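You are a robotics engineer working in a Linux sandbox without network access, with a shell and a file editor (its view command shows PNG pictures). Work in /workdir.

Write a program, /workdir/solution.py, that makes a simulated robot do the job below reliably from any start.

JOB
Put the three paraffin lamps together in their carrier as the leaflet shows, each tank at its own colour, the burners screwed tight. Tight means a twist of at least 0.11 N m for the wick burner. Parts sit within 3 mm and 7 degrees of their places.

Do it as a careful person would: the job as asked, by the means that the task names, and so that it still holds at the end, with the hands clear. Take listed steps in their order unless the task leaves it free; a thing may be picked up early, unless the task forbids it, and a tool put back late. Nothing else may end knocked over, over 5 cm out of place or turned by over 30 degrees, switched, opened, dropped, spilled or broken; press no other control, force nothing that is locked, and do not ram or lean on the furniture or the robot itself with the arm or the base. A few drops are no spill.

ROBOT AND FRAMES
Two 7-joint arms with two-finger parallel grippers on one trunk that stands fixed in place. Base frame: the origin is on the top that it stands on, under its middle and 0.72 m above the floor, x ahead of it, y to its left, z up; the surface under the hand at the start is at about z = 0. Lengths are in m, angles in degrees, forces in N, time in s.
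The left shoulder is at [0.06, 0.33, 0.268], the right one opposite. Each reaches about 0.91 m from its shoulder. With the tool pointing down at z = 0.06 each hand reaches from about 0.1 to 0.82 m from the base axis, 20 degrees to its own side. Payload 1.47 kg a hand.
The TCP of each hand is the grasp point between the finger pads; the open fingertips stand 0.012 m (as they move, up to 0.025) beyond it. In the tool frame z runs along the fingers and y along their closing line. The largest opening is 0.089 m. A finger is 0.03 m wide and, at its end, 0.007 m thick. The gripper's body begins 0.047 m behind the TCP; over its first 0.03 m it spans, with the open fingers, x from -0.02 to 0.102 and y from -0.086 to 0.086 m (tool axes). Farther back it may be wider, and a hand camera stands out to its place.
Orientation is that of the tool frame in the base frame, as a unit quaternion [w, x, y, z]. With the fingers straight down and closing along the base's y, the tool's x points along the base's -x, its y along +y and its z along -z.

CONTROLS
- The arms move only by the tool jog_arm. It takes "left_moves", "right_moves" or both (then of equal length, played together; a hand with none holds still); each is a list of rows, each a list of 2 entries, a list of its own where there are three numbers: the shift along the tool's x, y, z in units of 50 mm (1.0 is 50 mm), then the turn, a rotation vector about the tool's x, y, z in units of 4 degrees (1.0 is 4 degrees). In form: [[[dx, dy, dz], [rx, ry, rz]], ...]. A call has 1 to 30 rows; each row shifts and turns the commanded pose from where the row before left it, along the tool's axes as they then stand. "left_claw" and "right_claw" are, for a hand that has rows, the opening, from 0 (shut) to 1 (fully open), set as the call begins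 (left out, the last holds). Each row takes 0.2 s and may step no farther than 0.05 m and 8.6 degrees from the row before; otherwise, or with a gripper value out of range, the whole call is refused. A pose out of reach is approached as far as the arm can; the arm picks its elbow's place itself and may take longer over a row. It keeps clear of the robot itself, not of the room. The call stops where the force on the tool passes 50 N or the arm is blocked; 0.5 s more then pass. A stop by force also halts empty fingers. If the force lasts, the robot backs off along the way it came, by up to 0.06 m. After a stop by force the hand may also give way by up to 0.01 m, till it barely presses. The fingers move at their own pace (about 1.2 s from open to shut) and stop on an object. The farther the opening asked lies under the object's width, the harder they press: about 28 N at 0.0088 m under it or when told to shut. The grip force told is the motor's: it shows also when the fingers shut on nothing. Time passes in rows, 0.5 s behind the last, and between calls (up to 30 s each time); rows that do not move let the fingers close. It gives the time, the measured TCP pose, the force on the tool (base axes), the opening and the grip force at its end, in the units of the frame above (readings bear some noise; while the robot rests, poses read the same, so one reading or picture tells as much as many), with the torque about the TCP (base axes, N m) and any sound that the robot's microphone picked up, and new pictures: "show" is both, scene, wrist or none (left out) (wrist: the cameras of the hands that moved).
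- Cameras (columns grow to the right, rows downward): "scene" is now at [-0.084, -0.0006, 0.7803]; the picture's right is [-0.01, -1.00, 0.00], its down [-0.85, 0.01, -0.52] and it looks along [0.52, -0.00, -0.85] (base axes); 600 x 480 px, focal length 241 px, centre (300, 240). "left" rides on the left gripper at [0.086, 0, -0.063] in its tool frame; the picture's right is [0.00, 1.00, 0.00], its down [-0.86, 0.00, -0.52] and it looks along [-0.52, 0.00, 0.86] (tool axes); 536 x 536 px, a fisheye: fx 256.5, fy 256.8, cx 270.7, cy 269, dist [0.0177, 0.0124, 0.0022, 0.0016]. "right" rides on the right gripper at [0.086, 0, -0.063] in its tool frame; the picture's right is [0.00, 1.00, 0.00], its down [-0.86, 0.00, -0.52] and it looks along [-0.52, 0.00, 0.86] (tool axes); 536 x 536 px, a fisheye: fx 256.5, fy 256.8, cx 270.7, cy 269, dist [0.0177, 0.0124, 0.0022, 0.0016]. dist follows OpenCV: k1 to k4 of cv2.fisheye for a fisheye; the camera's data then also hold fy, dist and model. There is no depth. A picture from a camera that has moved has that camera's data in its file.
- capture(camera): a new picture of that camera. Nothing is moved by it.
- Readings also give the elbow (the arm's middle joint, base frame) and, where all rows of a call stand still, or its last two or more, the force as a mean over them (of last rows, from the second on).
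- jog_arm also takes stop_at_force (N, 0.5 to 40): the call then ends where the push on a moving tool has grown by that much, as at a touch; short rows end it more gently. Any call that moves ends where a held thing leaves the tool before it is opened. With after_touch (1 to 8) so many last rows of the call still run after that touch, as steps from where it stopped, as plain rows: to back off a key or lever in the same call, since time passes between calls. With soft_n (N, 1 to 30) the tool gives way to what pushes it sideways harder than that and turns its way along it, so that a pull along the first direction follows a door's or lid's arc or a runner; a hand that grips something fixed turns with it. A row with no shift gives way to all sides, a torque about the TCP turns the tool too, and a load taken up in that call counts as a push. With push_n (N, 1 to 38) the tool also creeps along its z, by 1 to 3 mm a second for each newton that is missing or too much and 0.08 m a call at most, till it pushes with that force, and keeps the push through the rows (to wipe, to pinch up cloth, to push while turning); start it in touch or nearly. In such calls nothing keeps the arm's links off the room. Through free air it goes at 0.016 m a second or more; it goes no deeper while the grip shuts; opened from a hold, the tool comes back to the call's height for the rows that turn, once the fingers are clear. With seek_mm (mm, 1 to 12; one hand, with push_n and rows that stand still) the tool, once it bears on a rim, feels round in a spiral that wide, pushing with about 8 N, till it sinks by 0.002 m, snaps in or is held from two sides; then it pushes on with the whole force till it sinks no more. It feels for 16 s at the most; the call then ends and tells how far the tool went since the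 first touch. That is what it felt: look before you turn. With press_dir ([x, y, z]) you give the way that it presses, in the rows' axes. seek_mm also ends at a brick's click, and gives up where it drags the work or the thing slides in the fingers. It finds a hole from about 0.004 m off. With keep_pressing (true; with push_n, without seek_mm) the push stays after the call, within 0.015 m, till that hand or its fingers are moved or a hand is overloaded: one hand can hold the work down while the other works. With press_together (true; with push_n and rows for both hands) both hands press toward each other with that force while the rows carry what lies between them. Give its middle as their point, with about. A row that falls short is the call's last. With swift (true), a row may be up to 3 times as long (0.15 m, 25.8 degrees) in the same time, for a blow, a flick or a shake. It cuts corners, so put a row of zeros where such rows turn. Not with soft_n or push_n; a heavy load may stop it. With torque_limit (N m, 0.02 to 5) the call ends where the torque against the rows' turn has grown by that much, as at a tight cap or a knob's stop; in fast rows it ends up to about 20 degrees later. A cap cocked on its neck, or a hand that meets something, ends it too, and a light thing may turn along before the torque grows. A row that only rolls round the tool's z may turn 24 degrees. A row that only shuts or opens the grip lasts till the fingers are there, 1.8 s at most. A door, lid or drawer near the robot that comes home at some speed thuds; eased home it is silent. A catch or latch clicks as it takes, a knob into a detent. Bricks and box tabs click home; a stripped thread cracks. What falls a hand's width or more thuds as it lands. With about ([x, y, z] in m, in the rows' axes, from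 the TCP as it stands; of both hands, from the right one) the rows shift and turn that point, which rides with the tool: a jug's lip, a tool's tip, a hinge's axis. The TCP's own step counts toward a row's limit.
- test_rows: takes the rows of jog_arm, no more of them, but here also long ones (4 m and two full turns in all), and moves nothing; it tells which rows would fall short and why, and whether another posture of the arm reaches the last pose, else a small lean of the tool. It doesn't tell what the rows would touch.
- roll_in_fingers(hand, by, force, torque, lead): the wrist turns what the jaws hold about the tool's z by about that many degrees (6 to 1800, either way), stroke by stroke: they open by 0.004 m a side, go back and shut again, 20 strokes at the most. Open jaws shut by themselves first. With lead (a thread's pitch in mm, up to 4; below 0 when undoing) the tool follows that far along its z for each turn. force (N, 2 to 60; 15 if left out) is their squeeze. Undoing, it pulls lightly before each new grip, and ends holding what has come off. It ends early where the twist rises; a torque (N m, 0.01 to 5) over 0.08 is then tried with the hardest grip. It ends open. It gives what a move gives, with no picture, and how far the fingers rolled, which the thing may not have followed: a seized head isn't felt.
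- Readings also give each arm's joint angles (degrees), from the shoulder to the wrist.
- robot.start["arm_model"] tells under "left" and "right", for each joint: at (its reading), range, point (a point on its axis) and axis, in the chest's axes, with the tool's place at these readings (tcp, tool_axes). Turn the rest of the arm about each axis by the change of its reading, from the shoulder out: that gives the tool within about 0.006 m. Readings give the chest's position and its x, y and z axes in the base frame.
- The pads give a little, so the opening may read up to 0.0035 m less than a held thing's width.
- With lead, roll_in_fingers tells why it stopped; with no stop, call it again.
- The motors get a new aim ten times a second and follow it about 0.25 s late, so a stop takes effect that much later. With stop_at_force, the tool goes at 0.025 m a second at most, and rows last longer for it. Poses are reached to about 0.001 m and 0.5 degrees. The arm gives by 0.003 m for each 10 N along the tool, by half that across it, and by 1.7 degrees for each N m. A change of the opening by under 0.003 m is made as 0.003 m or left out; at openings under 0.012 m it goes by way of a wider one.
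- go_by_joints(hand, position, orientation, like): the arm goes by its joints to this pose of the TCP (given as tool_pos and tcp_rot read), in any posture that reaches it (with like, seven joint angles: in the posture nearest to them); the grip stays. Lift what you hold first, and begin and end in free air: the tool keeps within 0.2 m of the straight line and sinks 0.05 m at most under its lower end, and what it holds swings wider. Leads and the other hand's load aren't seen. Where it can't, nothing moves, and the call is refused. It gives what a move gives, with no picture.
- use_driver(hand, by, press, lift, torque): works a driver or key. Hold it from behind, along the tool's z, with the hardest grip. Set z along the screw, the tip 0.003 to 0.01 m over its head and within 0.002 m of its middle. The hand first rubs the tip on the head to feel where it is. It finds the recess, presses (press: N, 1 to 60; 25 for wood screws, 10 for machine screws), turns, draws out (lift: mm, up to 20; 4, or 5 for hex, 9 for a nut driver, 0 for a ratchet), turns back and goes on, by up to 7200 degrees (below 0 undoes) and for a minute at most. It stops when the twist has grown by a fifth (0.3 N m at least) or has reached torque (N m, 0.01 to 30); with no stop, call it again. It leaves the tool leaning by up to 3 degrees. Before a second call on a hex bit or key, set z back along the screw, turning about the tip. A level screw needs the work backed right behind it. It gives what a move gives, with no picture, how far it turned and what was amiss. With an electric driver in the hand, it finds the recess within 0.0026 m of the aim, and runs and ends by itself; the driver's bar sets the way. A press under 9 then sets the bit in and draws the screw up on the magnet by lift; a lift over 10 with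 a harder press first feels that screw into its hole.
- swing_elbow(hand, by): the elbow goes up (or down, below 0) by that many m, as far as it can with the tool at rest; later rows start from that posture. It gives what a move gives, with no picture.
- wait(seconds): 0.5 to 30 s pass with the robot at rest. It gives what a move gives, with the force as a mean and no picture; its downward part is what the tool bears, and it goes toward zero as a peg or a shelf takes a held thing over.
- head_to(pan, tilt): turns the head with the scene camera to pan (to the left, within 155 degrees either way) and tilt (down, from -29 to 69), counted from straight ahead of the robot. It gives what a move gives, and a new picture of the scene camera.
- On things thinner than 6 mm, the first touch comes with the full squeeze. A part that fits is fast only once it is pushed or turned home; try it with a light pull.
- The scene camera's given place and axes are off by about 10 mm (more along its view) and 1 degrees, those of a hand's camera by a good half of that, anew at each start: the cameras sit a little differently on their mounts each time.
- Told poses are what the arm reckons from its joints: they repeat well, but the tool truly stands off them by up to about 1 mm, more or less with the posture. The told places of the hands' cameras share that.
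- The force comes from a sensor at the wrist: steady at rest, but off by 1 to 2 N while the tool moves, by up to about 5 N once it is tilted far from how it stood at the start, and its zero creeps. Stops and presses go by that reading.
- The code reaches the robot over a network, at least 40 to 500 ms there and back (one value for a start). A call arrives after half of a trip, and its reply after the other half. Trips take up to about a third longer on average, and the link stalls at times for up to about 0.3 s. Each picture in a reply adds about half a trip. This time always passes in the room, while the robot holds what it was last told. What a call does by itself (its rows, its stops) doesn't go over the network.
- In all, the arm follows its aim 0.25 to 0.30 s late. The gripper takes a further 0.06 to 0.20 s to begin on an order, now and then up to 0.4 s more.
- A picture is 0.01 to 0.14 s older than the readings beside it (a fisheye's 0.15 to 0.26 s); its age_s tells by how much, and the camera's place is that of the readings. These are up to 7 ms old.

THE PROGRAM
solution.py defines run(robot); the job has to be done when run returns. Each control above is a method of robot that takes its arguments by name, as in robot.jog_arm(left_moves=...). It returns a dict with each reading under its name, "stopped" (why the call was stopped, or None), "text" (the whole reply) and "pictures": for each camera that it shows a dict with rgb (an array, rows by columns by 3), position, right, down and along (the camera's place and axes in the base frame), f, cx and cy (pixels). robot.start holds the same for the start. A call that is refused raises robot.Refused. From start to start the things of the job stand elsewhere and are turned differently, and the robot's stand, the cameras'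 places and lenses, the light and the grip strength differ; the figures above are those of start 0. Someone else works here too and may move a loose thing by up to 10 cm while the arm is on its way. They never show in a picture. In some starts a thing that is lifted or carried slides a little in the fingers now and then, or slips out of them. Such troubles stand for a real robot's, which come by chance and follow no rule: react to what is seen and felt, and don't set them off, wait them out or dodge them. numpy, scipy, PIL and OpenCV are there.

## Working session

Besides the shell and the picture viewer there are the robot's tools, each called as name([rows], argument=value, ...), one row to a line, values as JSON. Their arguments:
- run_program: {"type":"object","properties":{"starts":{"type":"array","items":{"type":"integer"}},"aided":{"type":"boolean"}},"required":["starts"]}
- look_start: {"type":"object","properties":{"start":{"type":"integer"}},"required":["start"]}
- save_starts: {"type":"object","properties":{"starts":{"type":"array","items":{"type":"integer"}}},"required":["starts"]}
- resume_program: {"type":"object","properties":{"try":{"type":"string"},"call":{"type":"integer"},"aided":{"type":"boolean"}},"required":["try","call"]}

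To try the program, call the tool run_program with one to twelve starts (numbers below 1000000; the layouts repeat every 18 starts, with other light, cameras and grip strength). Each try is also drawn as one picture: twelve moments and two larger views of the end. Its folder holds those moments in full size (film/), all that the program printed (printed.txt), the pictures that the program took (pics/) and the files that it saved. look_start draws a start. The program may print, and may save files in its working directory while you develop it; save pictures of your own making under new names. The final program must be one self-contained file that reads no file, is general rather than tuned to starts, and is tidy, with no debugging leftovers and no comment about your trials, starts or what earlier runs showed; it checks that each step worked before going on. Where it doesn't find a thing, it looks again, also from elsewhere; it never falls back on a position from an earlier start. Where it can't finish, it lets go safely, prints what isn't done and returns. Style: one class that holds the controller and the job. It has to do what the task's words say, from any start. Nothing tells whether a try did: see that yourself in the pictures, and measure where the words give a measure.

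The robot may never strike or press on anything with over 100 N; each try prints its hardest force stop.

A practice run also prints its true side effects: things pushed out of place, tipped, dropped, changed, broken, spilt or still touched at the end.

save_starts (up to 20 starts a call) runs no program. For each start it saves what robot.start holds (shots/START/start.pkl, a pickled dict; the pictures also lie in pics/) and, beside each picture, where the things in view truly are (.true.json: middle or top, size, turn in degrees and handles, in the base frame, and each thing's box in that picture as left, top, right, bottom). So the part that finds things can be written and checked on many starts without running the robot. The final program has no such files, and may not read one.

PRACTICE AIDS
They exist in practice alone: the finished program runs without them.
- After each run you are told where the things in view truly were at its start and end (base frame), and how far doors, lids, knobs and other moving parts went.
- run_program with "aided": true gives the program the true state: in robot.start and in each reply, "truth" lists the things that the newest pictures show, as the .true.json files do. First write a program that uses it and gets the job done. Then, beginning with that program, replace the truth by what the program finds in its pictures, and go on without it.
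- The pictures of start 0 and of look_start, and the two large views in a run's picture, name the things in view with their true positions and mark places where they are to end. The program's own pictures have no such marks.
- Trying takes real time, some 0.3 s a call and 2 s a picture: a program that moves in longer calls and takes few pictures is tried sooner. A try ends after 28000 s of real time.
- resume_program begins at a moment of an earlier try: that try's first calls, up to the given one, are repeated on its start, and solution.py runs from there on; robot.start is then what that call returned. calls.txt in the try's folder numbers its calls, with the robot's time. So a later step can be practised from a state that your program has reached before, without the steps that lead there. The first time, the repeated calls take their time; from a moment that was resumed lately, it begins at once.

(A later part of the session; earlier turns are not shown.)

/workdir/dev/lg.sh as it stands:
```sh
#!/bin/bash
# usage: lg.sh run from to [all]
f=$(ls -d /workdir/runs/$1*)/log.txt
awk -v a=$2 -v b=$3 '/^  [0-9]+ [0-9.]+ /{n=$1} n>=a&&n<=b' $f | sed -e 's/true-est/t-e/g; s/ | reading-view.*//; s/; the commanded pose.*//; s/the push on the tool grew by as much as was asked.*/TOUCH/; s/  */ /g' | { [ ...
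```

run_program(starts=[144,147,148,149,150,151,152,154,155,158,159,160], aided=true)

```text
start 144: the program ran to its end; ended at 1079 s after 390 calls; force stops 0; side effects: none; picture: runs/027_start144/film.png
truly, at the start (base frame, m): lamp carrier middle [0.26, 0.015, 0.026], turned -90.0 degrees; red lamp tank middle [0.314, 0.414, 0.031], turned -92.0 degrees; flame dome middle [0.192, -0.513, 0.013], turned -21.0 degrees; glass chimney middle [0.58, -0.29, 0.048], turned 160.0 degrees; reflector middle [0.211, -0.387, 0.055], turned -90.0 degrees; green lamp tank middle [0.462, 0.446, 0.028], turned -31.0 degrees; flame dome middle [0.433, -0.49, 0.013], turned 162.0 degrees; glass chimney middle [0.3, -0.303, 0.056], turned -90.0 degrees; reflector middle [0.299, -0.387, 0.055], turned -90.0 degrees; blue lamp tank middle [0.182, 0.399, 0.031], turned 72.0 degrees; flame dome middle [0.311, -0.483, 0.013], turned 126.0 degrees; glass chimney middle [0.388, -0.303, 0.056], turned -90.0 degrees; reflector middle [0.387, -0.387, 0.055], turned -90.0 degrees; wick burner middle [0.221, 0.318, 0.041], turned -92.0 degrees; wick burner middle [0.305, 0.252, 0.019], turned 115.0 degrees; wick burner middle [0.403, 0.367, 0.024], turned 145.0 degrees
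truly, at the end (base frame, m): lamp carrier middle [0.26, 0.015, 0.026], turned -90.0 degrees; red lamp tank middle [0.261, 0.11, 0.037], turned -90.0 degrees; flame dome middle [0.256, -0.081, 0.084], turned 78.0 degrees; glass chimney middle [0.256, -0.08, 0.119], turned -145.0 degrees; reflector middle [0.288, 0.11, 0.083], turned 89.0 degrees; green lamp tank middle [0.261, 0.015, 0.037], turned -89.0 degrees; flame dome middle [0.255, 0.015, 0.084], turned -119.0 degrees; glass chimney middle [0.255, 0.015, 0.119], turned -31.0 degrees; reflector middle [0.287, 0.015, 0.083], turned -90.0 degrees; blue lamp tank middle [0.261, -0.081, 0.037], turned -89.0 degrees; flame dome middle [0.256, 0.111, 0.084], turned -136.0 degrees; glass chimney middle [0.256, 0.111, 0.119], turned -30.0 degrees; reflector middle [0.288, -0.081, 0.083], turned -90.0 degrees; wick burner middle [0.256, -0.081, 0.063], turned -132.0 degrees; wick burner middle [0.256, 0.015, 0.063], turned 11.0 degrees; wick burner middle [0.256, 0.11, 0.063], turned 31.0 degrees
The three lamps are put together.
real 3729 sim 1078.7 calls 390 rim 69 tank 9; RETAKE 127 blue burner; RETAKE 150 green burner; swung 170 burner 8; swung 173 burner 7; RETAKE 178 red burner; tipped 303; RETAKE 307 red reflector; rim 336 chimney 18; press 18; rim 378 chimney 18; press 1

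start 147: the program ran to its end; ended at 976 s after 372 calls; force stops 0; side effects: none; picture: runs/027_start147/film.png
truly, at the start (base frame, m): lamp carrier middle [0.26, 0.115, 0.026], turned -90.0 degrees; red lamp tank middle [0.322, 0.581, 0.027], turned -26.0 degrees; flame dome middle [0.349, 0.038, 0.013], turned 172.0 degrees; glass chimney middle [0.056, -0.22, 0.048], turned 139.0 degrees; reflector middle [0.211, -0.287, 0.055], turned -90.0 degrees; green lamp tank middle [0.449, 0.572, 0.029], turned 43.0 degrees; flame dome middle [0.465, -0.335, 0.013], turned 154.0 degrees; glass chimney middle [0.3, -0.203, 0.056], turned -90.0 degrees; reflector middle [0.299, -0.287, 0.055], turned -90.0 degrees; blue lamp tank middle [0.206, 0.567, 0.029], turned 103.0 degrees; flame dome middle [0.344, -0.068, 0.013], turned 166.0 degrees; glass chimney middle [0.455, -0.404, 0.048], turned 34.0 degrees; reflector middle [0.387, -0.287, 0.055], turned -90.0 degrees; wick burner middle [0.234, 0.4, 0.041], turned -89.0 degrees; wick burner middle [0.322, 0.401, 0.041], turned -89.0 degrees; wick burner middle [0.492, 0.401, 0.016], turned 54.0 degrees
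truly, at the end (base frame, m): lamp carrier middle [0.26, 0.115, 0.026], turned -90.0 degrees; red lamp tank middle [0.262, 0.211, 0.037], turned -89.0 degrees; flame dome middle [0.257, 0.212, 0.084], turned 172.0 degrees; glass chimney middle [0.256, 0.115, 0.119], turned 99.0 degrees; reflector middle [0.289, 0.212, 0.083], turned 90.0 degrees; green lamp tank middle [0.261, 0.115, 0.037], turned -89.0 degrees; flame dome middle [0.255, 0.019, 0.084], turned -146.0 degrees; glass chimney middle [0.257, 0.212, 0.119], turned -9.0 degrees; reflector middle [0.287, 0.116, 0.083], turned -89.0 degrees; blue lamp tank middle [0.261, 0.019, 0.037], turned -90.0 degrees; flame dome middle [0.257, 0.115, 0.084], turned -174.0 degrees; glass chimney middle [0.256, 0.019, 0.119], turned 94.0 degrees; reflector middle [0.287, 0.019, 0.083], turned -89.0 degrees; wick burner middle [0.256, 0.019, 0.063], turned -129.0 degrees; wick burner middle [0.256, 0.115, 0.063], turned -146.0 degrees; wick burner middle [0.257, 0.211, 0.063], turned 32.0 degrees
truly, parts that move: left curtain slides from 0 (shut) to 566 (open) mm: 480.9 at the start, 480.9 to 480.9 on the way, 480.9 at the end
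The three lamps are put together.
real 3457 sim 975.6 calls 372 RETAKE 167 red burner; REFUSED 242 go_by_joints

start 148: the program ran to its end; ended at 999 s after 378 calls; force stops 0; side effects: none; picture: runs/027_start148/film.png
truly, at the start (base frame, m): lamp carrier middle [0.26, 0.015, 0.026], turned -90.0 degrees; red lamp tank middle [0.325, 0.41, 0.031], turned -92.0 degrees; flame dome middle [0.195, -0.538, 0.013], turned -89.0 degrees; glass chimney middle [0.212, -0.303, 0.056], turned -90.0 degrees; reflector middle [0.211, -0.387, 0.055], turned -90.0 degrees; green lamp tank middle [0.45, 0.398, 0.031], turned 17.0 degrees; flame dome middle [0.569, -0.3, 0.013], turned 16.0 degrees; glass chimney middle [0.3, -0.303, 0.056], turned -90.0 degrees; reflector middle [0.299, -0.387, 0.055], turned -90.0 degrees; blue lamp tank middle [0.246, 0.418, 0.031], turned -168.0 degrees; flame dome middle [0.359, -0.075, 0.013], turned -20.0 degrees; glass chimney middle [0.499, -0.481, 0.048], turned 0.0 degrees; reflector middle [0.387, -0.387, 0.055], turned -90.0 degrees; wick burner middle [0.233, 0.314, 0.041], turned -92.0 degrees; wick burner middle [0.321, 0.311, 0.041], turned -92.0 degrees; wick burner middle [0.348, 0.224, 0.016], turned 109.0 degrees
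truly, at the end (base frame, m): lamp carrier middle [0.26, 0.014, 0.026], turned -91.0 degrees; red lamp tank middle [0.263, 0.11, 0.037], turned -90.0 degrees; flame dome middle [0.255, -0.08, 0.084], turned 12.0 degrees; glass chimney middle [0.257, 0.014, 0.119], turned -29.0 degrees; reflector middle [0.29, 0.109, 0.083], turned 90.0 degrees; green lamp tank middle [0.261, 0.015, 0.037], turned -90.0 degrees; flame dome middle [0.256, 0.014, 0.084], turned 75.0 degrees; glass chimney middle [0.258, 0.11, 0.119], turned -7.0 degrees; reflector middle [0.288, 0.014, 0.083], turned -90.0 degrees; blue lamp tank middle [0.261, -0.081, 0.037], turned -90.0 degrees; flame dome middle [0.258, 0.111, 0.084], turned -22.0 degrees; glass chimney middle [0.255, -0.081, 0.119], turned 79.0 degrees; reflector middle [0.289, -0.081, 0.083], turned -90.0 degrees; wick burner middle [0.255, -0.081, 0.063], turned -107.0 degrees; wick burner middle [0.256, 0.015, 0.063], turned -149.0 degrees; wick burner middle [0.258, 0.11, 0.063], turned -26.0 degrees
The three lamps are put together.
real 3591 sim 999.0 calls 378 RETAKE 119 blue burner; RETAKE 160 red burner; MISSED 194 dome; SEARCH 216 {'dome': 1}; -> 220 {}; rim 342 chimney 19; press 19; rim 347 chimney 19; press 1; rim 366 chimney 18; press 1

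start 149: the program ran to its end; ended at 996 s after 366 calls; force stops 0; side effects: none; picture: runs/027_start149/film.png
truly, at the start (base frame, m): lamp carrier middle [0.26, 0.115, 0.026], turned -90.0 degrees; red lamp tank middle [0.285, 0.5, 0.031], turned -91.0 degrees; flame dome middle [0.288, -0.075, 0.013], turned -10.0 degrees; glass chimney middle [0.217, -0.381, 0.048], turned -69.0 degrees; reflector middle [0.211, -0.287, 0.055], turned -90.0 degrees; green lamp tank middle [0.397, 0.488, 0.031], turned -20.0 degrees; flame dome middle [0.2, -0.206, 0.021], turned 47.0 degrees; glass chimney middle [0.3, -0.203, 0.056], turned -90.0 degrees; reflector middle [0.299, -0.287, 0.055], turned -90.0 degrees; blue lamp tank middle [0.176, 0.523, 0.031], turned 143.0 degrees; flame dome middle [0.523, -0.222, 0.013], turned 97.0 degrees; glass chimney middle [0.551, -0.317, 0.048], turned -43.0 degrees; reflector middle [0.387, -0.287, 0.055], turned -90.0 degrees; wick burner middle [0.194, 0.402, 0.041], turned -91.0 degrees; wick burner middle [0.325, 0.341, 0.019], turned 103.0 degrees; wick burner middle [0.37, 0.399, 0.041], turned -91.0 degrees
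truly, at the end (base frame, m): lamp carrier middle [0.26, 0.115, 0.026], turned -90.0 degrees; red lamp tank middle [0.261, 0.211, 0.037], turned -89.0 degrees; flame dome middle [0.255, 0.211, 0.084], turned -15.0 degrees; glass chimney middle [0.256, 0.019, 0.119], turned 31.0 degrees; reflector middle [0.287, 0.212, 0.083], turned 90.0 degrees; green lamp tank middle [0.261, 0.115, 0.037], turned -89.0 degrees; flame dome middle [0.256, 0.115, 0.084], turned 66.0 degrees; glass chimney middle [0.255, 0.211, 0.119], turned 10.0 degrees; reflector middle [0.289, 0.117, 0.083], turned -90.0 degrees; blue lamp tank middle [0.261, 0.019, 0.037], turned -89.0 degrees; flame dome middle [0.256, 0.02, 0.084], turned 157.0 degrees; glass chimney middle [0.256, 0.115, 0.119], turned 17.0 degrees; reflector middle [0.288, 0.02, 0.083], turned -90.0 degrees; wick burner middle [0.256, 0.115, 0.063], turned -170.0 degrees; wick burner middle [0.256, 0.211, 0.063], turned -36.0 degrees; wick burner middle [0.256, 0.019, 0.063], turned -168.0 degrees
The three lamps are put together.
real 3578 sim 996.2 calls 366 RETAKE 140 green burner; RETAKE 163 red burner; REFUSED 242 go_by_joints

start 150: the program ran to its end; ended at 1025 s after 376 calls; force stops 0; side effects: none; picture: runs/027_start150/film.png
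truly, at the start (base frame, m): lamp carrier middle [0.26, -0.085, 0.026], turned -90.0 degrees; red lamp tank middle [0.315, 0.325, 0.031], turned -92.0 degrees; flame dome middle [0.201, -0.644, 0.013], turned -40.0 degrees; glass chimney middle [0.119, -0.618, 0.048], turned -169.0 degrees; reflector middle [0.211, -0.487, 0.055], turned -90.0 degrees; green lamp tank middle [0.457, 0.313, 0.028], turned -26.0 degrees; flame dome middle [0.466, -0.598, 0.013], turned -36.0 degrees; glass chimney middle [0.3, -0.403, 0.056], turned -90.0 degrees; reflector middle [0.299, -0.487, 0.055], turned -90.0 degrees; blue lamp tank middle [0.227, 0.328, 0.031], turned -92.0 degrees; flame dome middle [0.349, -0.208, 0.013], turned 168.0 degrees; glass chimney middle [0.567, -0.443, 0.048], turned 47.0 degrees; reflector middle [0.387, -0.487, 0.055], turned -90.0 degrees; wick burner middle [0.223, 0.228, 0.041], turned -92.0 degrees; wick burner middle [0.372, 0.113, 0.016], turned 11.0 degrees; wick burner middle [0.399, 0.222, 0.041], turned -92.0 degrees
truly, at the end (base frame, m): lamp carrier middle [0.26, -0.085, 0.026], turned -90.0 degrees; red lamp tank middle [0.261, 0.012, 0.037], turned -90.0 degrees; flame dome middle [0.256, -0.181, 0.084], turned 59.0 degrees; glass chimney middle [0.256, -0.181, 0.119], turned 31.0 degrees; reflector middle [0.288, 0.012, 0.083], turned -90.0 degrees; green lamp tank middle [0.261, -0.085, 0.037], turned -89.0 degrees; flame dome middle [0.257, -0.085, 0.084], turned 45.0 degrees; glass chimney middle [0.257, 0.012, 0.119], turned -10.0 degrees; reflector middle [0.289, -0.084, 0.083], turned -91.0 degrees; blue lamp tank middle [0.261, -0.18, 0.037], turned -89.0 degrees; flame dome middle [0.256, 0.011, 0.084], turned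 -170.0 degrees; glass chimney middle [0.257, -0.084, 0.119], turned 107.0 degrees; reflector middle [0.289, -0.18, 0.083], turned -90.0 degrees; wick burner middle [0.256, -0.181, 0.063], turned -68.0 degrees; wick burner middle [0.256, 0.012, 0.063], turned 76.0 degrees; wick burner middle [0.256, -0.085, 0.063], turned -128.0 degrees
The three lamps are put together.
real 3610 sim 1024.5 calls 376 RETAKE 165 red burner; rim 314 chimney 19; press 18; rim 319 chimney 19; press 18; rim 324 chimney 19; press 0

start 151: the program ran to its end; ended at 984 s after 375 calls; force stops 0; side effects: none; picture: runs/027_start151/film.png
truly, at the start (base frame, m): lamp carrier middle [0.31, -0.085, 0.026], turned -90.0 degrees; red lamp tank middle [0.387, 0.425, 0.023], turned -20.0 degrees; flame dome middle [0.357, -0.582, 0.013], turned 3.0 degrees; glass chimney middle [0.147, -0.593, 0.048], turned 3.0 degrees; reflector middle [0.261, -0.487, 0.055], turned -90.0 degrees; green lamp tank middle [0.492, 0.35, 0.029], turned 144.0 degrees; flame dome middle [0.437, -0.4, 0.021], turned -130.0 degrees; glass chimney middle [0.35, -0.403, 0.056], turned -90.0 degrees; reflector middle [0.349, -0.487, 0.055], turned -90.0 degrees; blue lamp tank middle [0.284, 0.336, 0.031], turned -170.0 degrees; flame dome middle [0.395, -0.285, 0.013], turned 83.0 degrees; glass chimney middle [0.628, -0.536, 0.048], turned 27.0 degrees; reflector middle [0.437, -0.487, 0.055], turned -90.0 degrees; wick burner middle [0.262, 0.193, 0.041], turned -90.0 degrees; wick burner middle [0.35, 0.193, 0.041], turned -90.0 degrees; wick burner middle [0.507, 0.138, 0.016], turned -32.0 degrees
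truly, at the end (base frame, m): lamp carrier middle [0.31, -0.085, 0.026], turned -90.0 degrees; red lamp tank middle [0.311, 0.011, 0.037], turned -89.0 degrees; flame dome middle [0.306, -0.18, 0.084], turned 82.0 degrees; glass chimney middle [0.306, -0.18, 0.119], turned 103.0 degrees; reflector middle [0.338, 0.012, 0.083], turned -90.0 degrees; green lamp tank middle [0.311, -0.085, 0.037], turned -89.0 degrees; flame dome middle [0.305, -0.084, 0.084], turned -68.0 degrees; glass chimney middle [0.305, 0.011, 0.119], turned -11.0 degrees; reflector middle [0.337, -0.084, 0.083], turned -89.0 degrees; blue lamp tank middle [0.312, -0.18, 0.037], turned -90.0 degrees; flame dome middle [0.305, 0.011, 0.084], turned 122.0 degrees; glass chimney middle [0.305, -0.085, 0.119], turned 88.0 degrees; reflector middle [0.339, -0.181, 0.083], turned -90.0 degrees; wick burner middle [0.307, -0.18, 0.063], turned -130.0 degrees; wick burner middle [0.306, -0.085, 0.063], turned -129.0 degrees; wick burner middle [0.306, 0.011, 0.063], turned -30.0 degrees
The three lamps are put together.
real 3561 sim 984.2 calls 375 swung 152 burner 2; tipped 285; tipped 287; RETAKE 289 red reflector; RETAKE 297 green reflector

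start 152: the program ran to its end; ended at 1300 s after 474 calls; force stops 0; side effects: none; picture: runs/027_start152/film.png
truly, at the start (base frame, m): lamp carrier middle [0.26, -0.035, 0.026], turned -90.0 degrees; red lamp tank middle [0.301, 0.343, 0.031], turned -90.0 degrees; flame dome middle [0.2, -0.548, 0.013], turned -79.0 degrees; glass chimney middle [0.532, -0.401, 0.048], turned 100.0 degrees; reflector middle [0.211, -0.437, 0.055], turned -90.0 degrees; green lamp tank middle [0.452, 0.343, 0.027], turned -108.0 degrees; flame dome middle [0.338, -0.284, 0.021], turned 57.0 degrees; glass chimney middle [0.3, -0.353, 0.056], turned -90.0 degrees; reflector middle [0.299, -0.437, 0.055], turned -90.0 degrees; blue lamp tank middle [0.209, 0.39, 0.031], turned 92.0 degrees; flame dome middle [0.134, -0.459, 0.013], turned 67.0 degrees; glass chimney middle [0.53, -0.327, 0.048], turned 112.0 degrees; reflector middle [0.387, -0.437, 0.055], turned -90.0 degrees; wick burner middle [0.184, 0.293, 0.024], turned 33.0 degrees; wick burner middle [0.329, 0.133, 0.016], turned -170.0 degrees; wick burner middle [0.388, 0.243, 0.041], turned -90.0 degrees
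truly, at the end (base frame, m): lamp carrier middle [0.26, -0.035, 0.026], turned -90.0 degrees; red lamp tank middle [0.261, 0.061, 0.037], turned -89.0 degrees; flame dome middle [0.256, -0.035, 0.084], turned 24.0 degrees; glass chimney middle [0.255, -0.13, 0.119], turned 142.0 degrees; reflector middle [0.288, -0.13, 0.083], turned -90.0 degrees; green lamp tank middle [0.261, -0.035, 0.037], turned -89.0 degrees; flame dome middle [0.256, 0.062, 0.084], turned 115.0 degrees; glass chimney middle [0.255, 0.062, 0.119], turned -10.0 degrees; reflector middle [0.286, -0.034, 0.083], turned -90.0 degrees; blue lamp tank middle [0.261, -0.13, 0.037], turned -89.0 degrees; flame dome middle [0.256, -0.13, 0.084], turned -135.0 degrees; glass chimney middle [0.255, -0.035, 0.119], turned -164.0 degrees; reflector middle [0.288, 0.062, 0.083], turned -90.0 degrees; wick burner middle [0.256, 0.061, 0.063], turned -172.0 degrees; wick burner middle [0.256, -0.035, 0.063], turned 13.0 degrees; wick burner middle [0.255, -0.131, 0.063], turned -143.0 degrees
The three lamps are put together.
real 4728 sim 1299.7 calls 474 MISSED 99 red tank; SEARCH 104 {'red tank': 1}; -> 109 {}; RETAKE 162 green burner; RETAKE 195 red burner; rim 347 chimney 19; press 19; rim 371 chimney 23; press 10; rim 376 chimney 20; press 6; rim 381 chimney 26; press 5; feel 4; feel 4; rim 388 chimney 4; press 4; feel 3; tipped 415; RETAKE 434 green reflector

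start 154: the program ran to its end; ended at 1147 s after 480 calls; force stops 0; side effects: none; picture: runs/027_start154/film.png
truly, at the start (base frame, m): lamp carrier middle [0.31, 0.015, 0.026], turned -90.0 degrees; red lamp tank middle [0.374, 0.43, 0.031], turned -121.0 degrees; flame dome middle [0.41, -0.133, 0.013], turned 73.0 degrees; glass chimney middle [0.131, -0.491, 0.048], turned 144.0 degrees; reflector middle [0.261, -0.387, 0.055], turned -90.0 degrees; green lamp tank middle [0.461, 0.416, 0.031], turned -172.0 degrees; flame dome middle [0.571, -0.239, 0.013], turned 138.0 degrees; glass chimney middle [0.35, -0.303, 0.056], turned -90.0 degrees; reflector middle [0.349, -0.387, 0.055], turned -90.0 degrees; blue lamp tank middle [0.249, 0.466, 0.03], turned -125.0 degrees; flame dome middle [0.32, -0.476, 0.013], turned 169.0 degrees; glass chimney middle [0.426, -0.288, 0.056], turned 178.0 degrees; reflector middle [0.437, -0.387, 0.055], turned -90.0 degrees; wick burner middle [0.264, 0.305, 0.041], turned -89.0 degrees; wick burner middle [0.379, 0.256, 0.02], turned -25.0 degrees; wick burner middle [0.509, 0.382, 0.016], turned -157.0 degrees
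truly, at the end (base frame, m): lamp carrier middle [0.31, 0.015, 0.026], turned -90.0 degrees; red lamp tank middle [0.311, 0.11, 0.037], turned -90.0 degrees; flame dome middle [0.306, 0.11, 0.084], turned 92.0 degrees; glass chimney middle [0.306, -0.081, 0.119], turned -116.0 degrees; reflector middle [0.339, -0.08, 0.083], turned -90.0 degrees; green lamp tank middle [0.311, 0.015, 0.037], turned -90.0 degrees; flame dome middle [0.306, -0.08, 0.084], turned 178.0 degrees; glass chimney middle [0.306, 0.015, 0.119], turned -31.0 degrees; reflector middle [0.338, 0.015, 0.083], turned -90.0 degrees; blue lamp tank middle [0.311, -0.081, 0.037], turned -89.0 degrees; flame dome middle [0.306, 0.015, 0.084], turned -112.0 degrees; glass chimney middle [0.306, 0.11, 0.119], turned -142.0 degrees; reflector middle [0.341, 0.111, 0.082], turned -90.0 degrees; wick burner middle [0.306, -0.081, 0.063], turned -108.0 degrees; wick burner middle [0.306, 0.015, 0.063], turned 171.0 degrees; wick burner middle [0.306, 0.11, 0.063], turned 152.0 degrees
The three lamps are put together.
real 4064 sim 1146.5 calls 480 RETAKE 139 green burner; tipped 286; RETAKE 290 red reflector; tipped 304; RETAKE 304 red reflector; tipped 318; RETAKE 318 red reflector; rim 345 chimney 18; press 18; rim 350 chimney 18; press 18; rim 355 chimney 19; press 0; tipped 403; RETAKE 418 red reflector; tipped 432; RETAKE 432 red reflector; tipped 446; RETAKE 446 red reflector

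start 155: the program ran to its end; ended at 1013 s after 361 calls; force stops 0; side effects: none; picture: runs/027_start155/film.png
truly, at the start (base frame, m): lamp carrier middle [0.315, -0.037, 0.026], turned -90.0 degrees; red lamp tank middle [0.355, 0.441, 0.027], turned -47.0 degrees; flame dome middle [0.453, -0.516, 0.013], turned -34.0 degrees; glass chimney middle [0.556, -0.396, 0.048], turned -73.0 degrees; reflector middle [0.261, -0.437, 0.055], turned -90.0 degrees; green lamp tank middle [0.579, 0.273, 0.023], turned -155.0 degrees; flame dome middle [0.414, -0.313, 0.021], turned 50.0 degrees; glass chimney middle [0.35, -0.353, 0.056], turned -90.0 degrees; reflector middle [0.349, -0.437, 0.055], turned -90.0 degrees; blue lamp tank middle [0.223, 0.422, 0.031], turned 158.0 degrees; flame dome middle [0.374, -0.572, 0.013], turned 164.0 degrees; glass chimney middle [0.523, -0.529, 0.048], turned 98.0 degrees; reflector middle [0.437, -0.437, 0.055], turned -90.0 degrees; wick burner middle [0.24, 0.264, 0.041], turned -93.0 degrees; wick burner middle [0.328, 0.26, 0.041], turned -93.0 degrees; wick burner middle [0.384, 0.313, 0.024], turned 127.0 degrees
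truly, at the end (base frame, m): lamp carrier middle [0.315, -0.037, 0.026], turned -90.0 degrees; red lamp tank middle [0.317, 0.059, 0.037], turned -89.0 degrees; flame dome middle [0.312, -0.036, 0.084], turned 45.0 degrees; glass chimney middle [0.312, -0.036, 0.119], turned -13.0 degrees; reflector middle [0.345, 0.06, 0.083], turned -89.0 degrees; green lamp tank middle [0.317, -0.037, 0.037], turned -90.0 degrees; flame dome middle [0.311, 0.059, 0.084], turned 91.0 degrees; glass chimney middle [0.31, 0.059, 0.119], turned -30.0 degrees; reflector middle [0.344, -0.037, 0.083], turned -90.0 degrees; blue lamp tank middle [0.316, -0.134, 0.037], turned -89.0 degrees; flame dome middle [0.311, -0.134, 0.084], turned -118.0 degrees; glass chimney middle [0.311, -0.134, 0.119], turned 157.0 degrees; reflector middle [0.343, -0.134, 0.083], turned -90.0 degrees; wick burner middle [0.311, -0.134, 0.063], turned -132.0 degrees; wick burner middle [0.312, -0.037, 0.063], turned -132.0 degrees; wick burner middle [0.311, 0.059, 0.063], turned 16.0 degrees
The three lamps are put together.
real 3615 sim 1012.7 calls 361 RETAKE 124 blue burner; RETAKE 164 red burner; tipped 280; RETAKE 284 red reflector; rim 349 chimney 18; press 0

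start 158: the program ran to its end; ended at 1193 s after 502 calls; force stops 0; side effects: none; picture: runs/027_start158/film.png
truly, at the start (base frame, m): lamp carrier middle [0.31, -0.035, 0.026], turned -90.0 degrees; red lamp tank middle [0.358, 0.468, 0.023], turned 131.0 degrees; flame dome middle [0.571, -0.363, 0.013], turned -124.0 degrees; glass chimney middle [0.599, -0.529, 0.048], turned 37.0 degrees; reflector middle [0.261, -0.437, 0.055], turned -90.0 degrees; green lamp tank middle [0.49, 0.416, 0.027], turned 71.0 degrees; flame dome middle [0.184, -0.386, 0.013], turned -76.0 degrees; glass chimney middle [0.35, -0.353, 0.056], turned -90.0 degrees; reflector middle [0.349, -0.437, 0.055], turned -90.0 degrees; blue lamp tank middle [0.237, 0.336, 0.031], turned -84.0 degrees; flame dome middle [0.371, -0.556, 0.013], turned 122.0 degrees; glass chimney middle [0.525, -0.449, 0.048], turned 126.0 degrees; reflector middle [0.437, -0.437, 0.055], turned -90.0 degrees; wick burner middle [0.262, 0.243, 0.041], turned -90.0 degrees; wick burner middle [0.378, 0.293, 0.024], turned 161.0 degrees; wick burner middle [0.492, 0.201, 0.016], turned -49.0 degrees
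truly, at the end (base frame, m): lamp carrier middle [0.31, -0.035, 0.026], turned -90.0 degrees; red lamp tank middle [0.312, 0.061, 0.037], turned -90.0 degrees; flame dome middle [0.306, 0.06, 0.084], turned -61.0 degrees; glass chimney middle [0.306, -0.131, 0.119], turned 98.0 degrees; reflector middle [0.337, -0.034, 0.083], turned -90.0 degrees; green lamp tank middle [0.311, -0.035, 0.037], turned -89.0 degrees; flame dome middle [0.306, -0.13, 0.084], turned 4.0 degrees; glass chimney middle [0.305, 0.061, 0.119], turned -32.0 degrees; reflector middle [0.338, -0.13, 0.083], turned -90.0 degrees; blue lamp tank middle [0.311, -0.131, 0.037], turned -89.0 degrees; flame dome middle [0.305, -0.034, 0.084], turned -158.0 degrees; glass chimney middle [0.306, -0.034, 0.119], turned -171.0 degrees; reflector middle [0.34, 0.061, 0.083], turned -90.0 degrees; wick burner middle [0.306, -0.131, 0.063], turned -108.0 degrees; wick burner middle [0.306, -0.035, 0.063], turned 38.0 degrees; wick burner middle [0.306, 0.061, 0.063], turned -88.0 degrees
The three lamps are put together.
real 4274 sim 1192.8 calls 502 STOPPED 138 jog_arm stopped in row 4 (left hand): the held thing left the tool; the comman; LOST 139 burner; SEARCH 140 {'burner': 1}; -> 146 {}; RETAKE 183 red burner; SEARCH 198 {'dome': 1}; -> 202 {}; STOPPED 301 jog_arm stopped in row 3 (right hand): the held thing left the tool; the comma; LOST 302 reflector; SEARCH 303 {'reflector': 1}; -> 308 {}; tipped 345; tipped 347; RETAKE 349 red reflector; RETAKE 357 green reflector; tipped 371; RETAKE 371 green reflector; tipped 385; RETAKE 385 green reflector; tipped 399; RETAKE 399 green reflector; tipped 413; RETAKE 413 green reflector; rim 442 chimney 8; press 7; rim 466 chimney 19; press 19

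start 159: the program ran to its end; ended at 971 s after 389 calls; force stops 0; side effects: none; picture: runs/027_start159/film.png
truly, at the start (base frame, m): lamp carrier middle [0.26, -0.185, 0.026], turned -90.0 degrees; red lamp tank middle [0.27, 0.241, 0.031], turned 51.0 degrees; flame dome middle [0.363, -0.431, 0.021], turned -110.0 degrees; glass chimney middle [0.463, -0.708, 0.048], turned -15.0 degrees; reflector middle [0.211, -0.587, 0.055], turned -90.0 degrees; green lamp tank middle [0.517, 0.169, 0.023], turned -168.0 degrees; flame dome middle [0.398, -0.706, 0.013], turned 37.0 degrees; glass chimney middle [0.3, -0.503, 0.056], turned -90.0 degrees; reflector middle [0.299, -0.587, 0.055], turned -90.0 degrees; blue lamp tank middle [0.075, 0.178, 0.023], turned -8.0 degrees; flame dome middle [0.141, -0.586, 0.013], turned 58.0 degrees; glass chimney middle [0.194, -0.674, 0.048], turned -70.0 degrees; reflector middle [0.387, -0.587, 0.055], turned -90.0 degrees; wick burner middle [0.212, 0.093, 0.041], turned -90.0 degrees; wick burner middle [0.3, 0.093, 0.041], turned -90.0 degrees; wick burner middle [0.346, 0.139, 0.024], turned -176.0 degrees
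truly, at the end (base frame, m): lamp carrier middle [0.26, -0.185, 0.026], turned -90.0 degrees; red lamp tank middle [0.261, -0.089, 0.037], turned -89.0 degrees; flame dome middle [0.255, -0.089, 0.084], turned -51.0 degrees; glass chimney middle [0.256, -0.281, 0.119], turned 6.0 degrees; reflector middle [0.289, -0.28, 0.083], turned -89.0 degrees; green lamp tank middle [0.261, -0.185, 0.037], turned -89.0 degrees; flame dome middle [0.256, -0.282, 0.084], turned 115.0 degrees; glass chimney middle [0.256, -0.088, 0.119], turned -20.0 degrees; reflector middle [0.288, -0.184, 0.083], turned -89.0 degrees; blue lamp tank middle [0.261, -0.281, 0.037], turned -89.0 degrees; flame dome middle [0.256, -0.184, 0.084], turned 156.0 degrees; glass chimney middle [0.256, -0.184, 0.119], turned 31.0 degrees; reflector middle [0.288, -0.089, 0.083], turned -90.0 degrees; wick burner middle [0.256, -0.281, 0.063], turned -109.0 degrees; wick burner middle [0.256, -0.185, 0.063], turned -128.0 degrees; wick burner middle [0.256, -0.089, 0.063], turned 71.0 degrees
The three lamps are put together.
real 3509 sim 971.2 calls 389 rim 119 tank -99; RETAKE 179 red burner; rim 278 reflector 14; tipped 303; RETAKE 307 red reflector; rim 354 chimney 19; press 1

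start 160: the program ran to its end; ended at 1137 s after 434 calls; force stops 0; side effects: none; picture: runs/027_start160/film.png
truly, at the start (base frame, m): lamp carrier middle [0.31, 0.015, 0.026], turned -90.0 degrees; red lamp tank middle [0.311, 0.404, 0.031], turned -26.0 degrees; flame dome middle [0.512, -0.374, 0.013], turned -125.0 degrees; glass chimney middle [0.353, -0.233, 0.056], turned -34.0 degrees; reflector middle [0.257, -0.394, 0.055], turned -88.0 degrees; green lamp tank middle [0.457, 0.468, 0.028], turned 130.0 degrees; flame dome middle [0.406, -0.097, 0.013], turned 106.0 degrees; glass chimney middle [0.343, -0.306, 0.056], turned -88.0 degrees; reflector middle [0.345, -0.39, 0.055], turned -88.0 degrees; blue lamp tank middle [0.3, 0.519, 0.023], turned -7.0 degrees; flame dome middle [0.318, -0.42, 0.021], turned 102.0 degrees; glass chimney middle [0.586, -0.367, 0.048], turned -19.0 degrees; reflector middle [0.433, -0.387, 0.055], turned -88.0 degrees; wick burner middle [0.244, 0.342, 0.024], turned -65.0 degrees; wick burner middle [0.35, 0.293, 0.041], turned -90.0 degrees; wick burner middle [0.523, 0.346, 0.016], turned -67.0 degrees
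truly, at the end (base frame, m): lamp carrier middle [0.31, 0.015, 0.026], turned -90.0 degrees; red lamp tank middle [0.311, 0.112, 0.037], turned -89.0 degrees; flame dome middle [0.306, 0.015, 0.084], turned -64.0 degrees; glass chimney middle [0.305, 0.112, 0.119], turned 30.0 degrees; reflector middle [0.339, -0.082, 0.083], turned -90.0 degrees; green lamp tank middle [0.311, 0.015, 0.037], turned -89.0 degrees; flame dome middle [0.305, 0.112, 0.084], turned 127.0 degrees; glass chimney middle [0.305, 0.015, 0.119], turned -26.0 degrees; reflector middle [0.337, 0.016, 0.083], turned -90.0 degrees; blue lamp tank middle [0.311, -0.082, 0.037], turned -90.0 degrees; flame dome middle [0.305, -0.082, 0.084], turned -179.0 degrees; glass chimney middle [0.306, -0.082, 0.119], turned 27.0 degrees; reflector middle [0.337, 0.112, 0.083], turned -90.0 degrees; wick burner middle [0.306, 0.015, 0.063], turned 172.0 degrees; wick burner middle [0.306, -0.082, 0.063], turned -152.0 degrees; wick burner middle [0.305, 0.111, 0.063], turned 20.0 degrees
The three lamps are put together.
real 4071 sim 1137.2 calls 434 RETAKE 136 green burner; RETAKE 161 red burner; rim 293 reflector 18; rim 297 reflector 15; rim 301 reflector 16; rim 305 reflector 18; tipped 318; RETAKE 318 blue reflector; tipped 332; RETAKE 332 blue reflector; tipped 346; RETAKE 346 blue reflector; rim 372 chimney 7; press 6; rim 377 chimney 18; press 1; rim 412 chimney 18; press 6; rim 417 chimney 6; press 6
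```

```bash
cd /workdir; diff -rq src /tmp/src027; W=190 dev/lg.sh 027_start154 286 322 all | grep -v "go_b" | head -70
```

```text
 286 807.2 jog_ r [0.2666, 0.0709, 0.2294] [43, -4, 20, 121, 2, 63, 32] w 0.0129 F [-0.4, 0.4, -0.6] {'show': 'wrist'} 
BASE red tank True [0.6 0.1 0.0]<0.0 0.0 -0.0> like 0.31 t-e [0.8 -0.7 0.0] tilt 0/0.0 yaw -90/-90.3
TIPPED True t-e [-2.9 -0.6 -0.5] tilt 5/0.0 yaw -90/-90.3
** tipped 286
TAKEOFF red False
 288 810.1 jog_ r [0.268, 0.0569, 0.2293] [39, -6, 22, 123, 3, 63, 90] w 0.0129 F [-0.5, 0.6, -0.2] {'show': 'wrist'} 
BASE green tank True [0.6 0.3 0.0]<0.0 0.0 0.1> like 0.58 t-e [-0.8 -0.1 0.0] tilt 0/0.0 yaw -90/-90.2
TIPPED False t-e [-0.5 -1.0 0.5] tilt 0/0.0 yaw -90/-90.2
 290 812.5 jog_ r [0.2982, -0.009, 0.2293] [34, -14, 18, 131, 5, 63, 109] w 0.0129 F [-0.6, 1.0, -0.7] {'show': 'wrist'} 
BASE blue tank True [0.7 -0.3 0.0]<0.0 0.0 0.1> like 0.41 t-e [-1.0 -0.5 -0.0] tilt 0/0.0 yaw -89/-90.0
TIPPED False t-e [0.3 0.5 0.5] tilt 0/0.0 yaw -90/-90.0
** RETAKE 290 red reflector
 292 815.7 jog_ r [0.3376, 0.1107, 0.1984] [40, 12, 19, 108, -4, 61, 152] w 0.0258 F [-0.2, 0.9, -0.2] {'show': 'wrist', 'right_claw': 0.292} 
BASE red tank True [0.4 -0.1 -0.0]<0.0 0.0 -0.0> like 0.20 t-e [0.4 -0.6 0.0] tilt 0/0.0 yaw -90/-90.4
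 293 818.9 jog_ r [0.338, 0.1105, 0.1384] [40, 16, 19, 113, -6, 52, 152] w 0.0258 F [-0.3, 0.0, -0.1] {'stop_at_force': 8} 
 294 820.5 jog_ r [0.338, 0.1105, 0.1384] [40, 16, 19, 113, -6, 52, 152] w 0.0027 F [-0.3, 0.1, -0.5] {'right_claw': 0.0} 
GRASP True 0.0027 [0.0 0.0 -0.1]<0.0 -0.0 0.0> t-e [0.5 -0.0 17.5] tilt 0/0.0 yaw -90/-90.0
 295 821.3 jog_ r [0.3392, 0.1108, 0.1428] [40, 16, 19, 112, -6, 53, 153] w 0.0027 F [-0.9, 0.4, -0.8] 
 296 823.3 jog_ r [0.3384, 0.1104, 0.1386] [40, 16, 19, 113, -6, 52, 153] w 0.0027 F [-0.5, 0.6, 0.5] {'stop_at_force': 5} stopped in row 7 (right hand): the force on the tool changed by as 
LOWER reflector gap 0.2 off [0.1 -0.1] t-e [-0.4 -0.4 -17.7] tilt 1/0.0 yaw -91/-90.5
 297 824.5 jog_ r [0.3384, 0.1104, 0.1385] [40, 16, 19, 113, -6, 52, 153] w 0.0129 F [-0.4, 0.7, 0.0] {'right_claw': 0.143} 
 298 825.6 jog_ r [0.3377, 0.11, 0.1982] [40, 12, 19, 108, -4, 61, 151] w 0.0129 F [-0.3, 0.5, -0.6] 
 300 827.4 jog_ r [0.3394, 0.0963, 0.2293] [39, 8, 19, 108, -3, 65, 149] w 0.0129 F [-0.1, 0.5, 0.3] {'show': 'wrist'} 
BASE green tank True [0.1 -0.6 0.0]<0.0 0.0 0.2> like 0.56 t-e [-0.9 0.5 0.0] tilt 0/0.0 yaw -90/-90.0
TIPPED False t-e [-0.6 -0.5 0.5] tilt 0/0.0 yaw -90/-90.0
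 302 829.6 jog_ r [0.3397, -0.0233, 0.2051] [38, 4, 17, 115, -13, 78, 149] w 0.0129 F [-0.7, 0.6, -0.6] {'show': 'wrist'} 
BASE blue tank True [0.4 -0.2 0.0]<0.0 0.0 0.1> like 0.41 t-e [-1.4 -0.3 -0.0] tilt 0/0.0 yaw -89/-90.0
TIPPED False t-e [-0.1 0.7 0.5] tilt 0/0.0 yaw -90/-90.0
 304 833.4 jog_ r [0.2985, 0.1807, 0.2287] [50, 19, 17, 94, -6, 68, 129] w 0.0129 F [-0.2, 0.3, -0.2] {'show': 'wrist'} 
BASE red tank True [0.5 -0.0 0.0]<0.0 0.0 0.1> like 0.40 t-e [-0.1 -0.6 0.0] tilt 0/0.0 yaw -90/-90.3
TIPPED True t-e [2.2 -0.5 -0.5] tilt 5/0.0 yaw -90/-90.3
** tipped 304
TAKEOFF red False
** RETAKE 304 red reflector
 306 836.1 jog_ r [0.3389, 0.1102, 0.1984] [47, 12, 11, 108, -3, 61, 150] w 0.0258 F [-0.8, 0.5, -0.5] {'show': 'wrist', 'right_claw': 0.292} 
BASE red tank True [-0.1 0.1 0.0]<0.0 0.0 -0.1> like 0.24 t-e [-0.0 -0.7 0.0] tilt 0/0.0 yaw -90/-90.4
 307 839.2 jog_ r [0.3388, 0.1112, 0.1378] [47, 16, 11, 113, -4, 52, 151] w 0.0258 F [-0.6, 0.3, -0.4] {'stop_at_force': 8} 
 308 841.0 jog_ r [0.3385, 0.1109, 0.1386] [47, 16, 11, 113, -4, 52, 151] w 0.0027 F [-0.6, 0.3, -0.4] {'right_claw': 0.0} 
GRASP True 0.0027 [0.3 0.0 0.1]<0.0 -0.0 0.0> t-e [0.6 0.5 17.5] tilt 1/0.0 yaw -90/-90.2
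 309 841.8 jog_ r [0.3384, 0.1109, 0.1417] [47, 15, 11, 113, -4, 52, 151] w 0.0027 F [-0.4, 0.0, -0.6] 
 310 843.8 jog_ r [0.3389, 0.1117, 0.1386] [47, 16, 11, 113, -4, 52, 151] w 0.0027 F [-0.6, 0.9, 0.5] {'stop_at_force': 5} stopped in row 7 (right hand): the force on the tool changed by as 
LOWER reflector gap -0.0 off [0.2 0.8] t-e [0.1 -1.4 -17.5] tilt 1/0.0 yaw -91/-90.6
 311 845.0 jog_ r [0.3389, 0.1117, 0.1385] [47, 16, 11, 113, -4, 52, 151] w 0.0129 F [-0.6, 1.2, -0.1] {'right_claw': 0.143} 
 312 846.1 jog_ r [0.3384, 0.1107, 0.1988] [47, 11, 12, 108, -2, 61, 150] w 0.0129 F [-0.6, 0.2, -0.4] 
 314 847.9 jog_ r [0.3393, 0.0961, 0.2291] [46, 8, 11, 108, -2, 65, 148] w 0.0129 F [-0.2, 0.5, -0.4] {'show': 'wrist'} 
BASE green tank True [-0.4 0.2 0.0]<0.0 0.0 0.1> like 0.55 t-e [-0.5 0.2 0.0] tilt 0/0.0 yaw -90/-89.9
TIPPED False t-e [-0.2 -0.8 0.5] tilt 0/0.0 yaw -90/-89.9
 316 851.6 jog_ r [0.3391, -0.023, 0.205] [45, 4, 10, 115, -12, 78, 148] w 0.0129 F [-0.6, 0.8, -0.4] {'show': 'wrist'} 
BASE blue tank True [-0.3 0.1 0.0]<0.0 0.0 -0.0> like 0.36 t-e [-1.1 -0.4 -0.0] tilt 0/0.0 yaw -89/-90.0
TIPPED False t-e [0.2 0.6 0.5] tilt 0/0.0 yaw -90/-90.0
 318 855.4 jog_ r [0.2993, 0.1809, 0.2292] [56, 18, 10, 94, -4, 68, 128] w 0.0129 F [-0.4, 0.0, -0.2] {'show': 'wrist'} 
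BASE red tank True [0.4 -0.2 0.0]<0.0 0.0 0.1> like 0.40 t-e [-0.4 -0.5 0.0] tilt 0/0.0 yaw -90/-90.3
TIPPED True t-e [1.9 -0.4 -0.5] tilt 4/0.0 yaw -90/-90.3
** tipped 318
TAKEOFF red False
** RETAKE 318 red reflector
 320 858.1 jog_ r [0.339, 0.1103, 0.1983] [53, 11, 5, 108, -1, 61, 149] w 0.0258 F [-0.9, 0.5, -0.1] {'show': 'wrist', 'right_claw': 0.292} 
BASE red tank True [-0.1 0.1 0.0]<0.0 0.0 -0.0> like 0.24 t-e [-0.3 -0.6 0.0] tilt 0/0.0 yaw -90/-90.3
 321 861.2 jog_ r [0.3393, 0.1106, 0.1383] [53, 16, 5, 113, -2, 52, 149] w 0.0258 F [-0.3, 0.7, -0.5] {'stop_at_force': 8} 
 322 862.7 jog_ r [0.3392, 0.1105, 0.1383] [53, 16, 5, 113, -2, 52, 149] w 0.0031 F [-0.5, 0.4, -0.5] {'right_claw': 0.0} 
GRASP True 0.0031 [0.0 0.0 -0.2]<0.0 -0.0 0.0> t-e [0.5 0.2 17.5] tilt 0/0.0 yaw -90/-90.3
```

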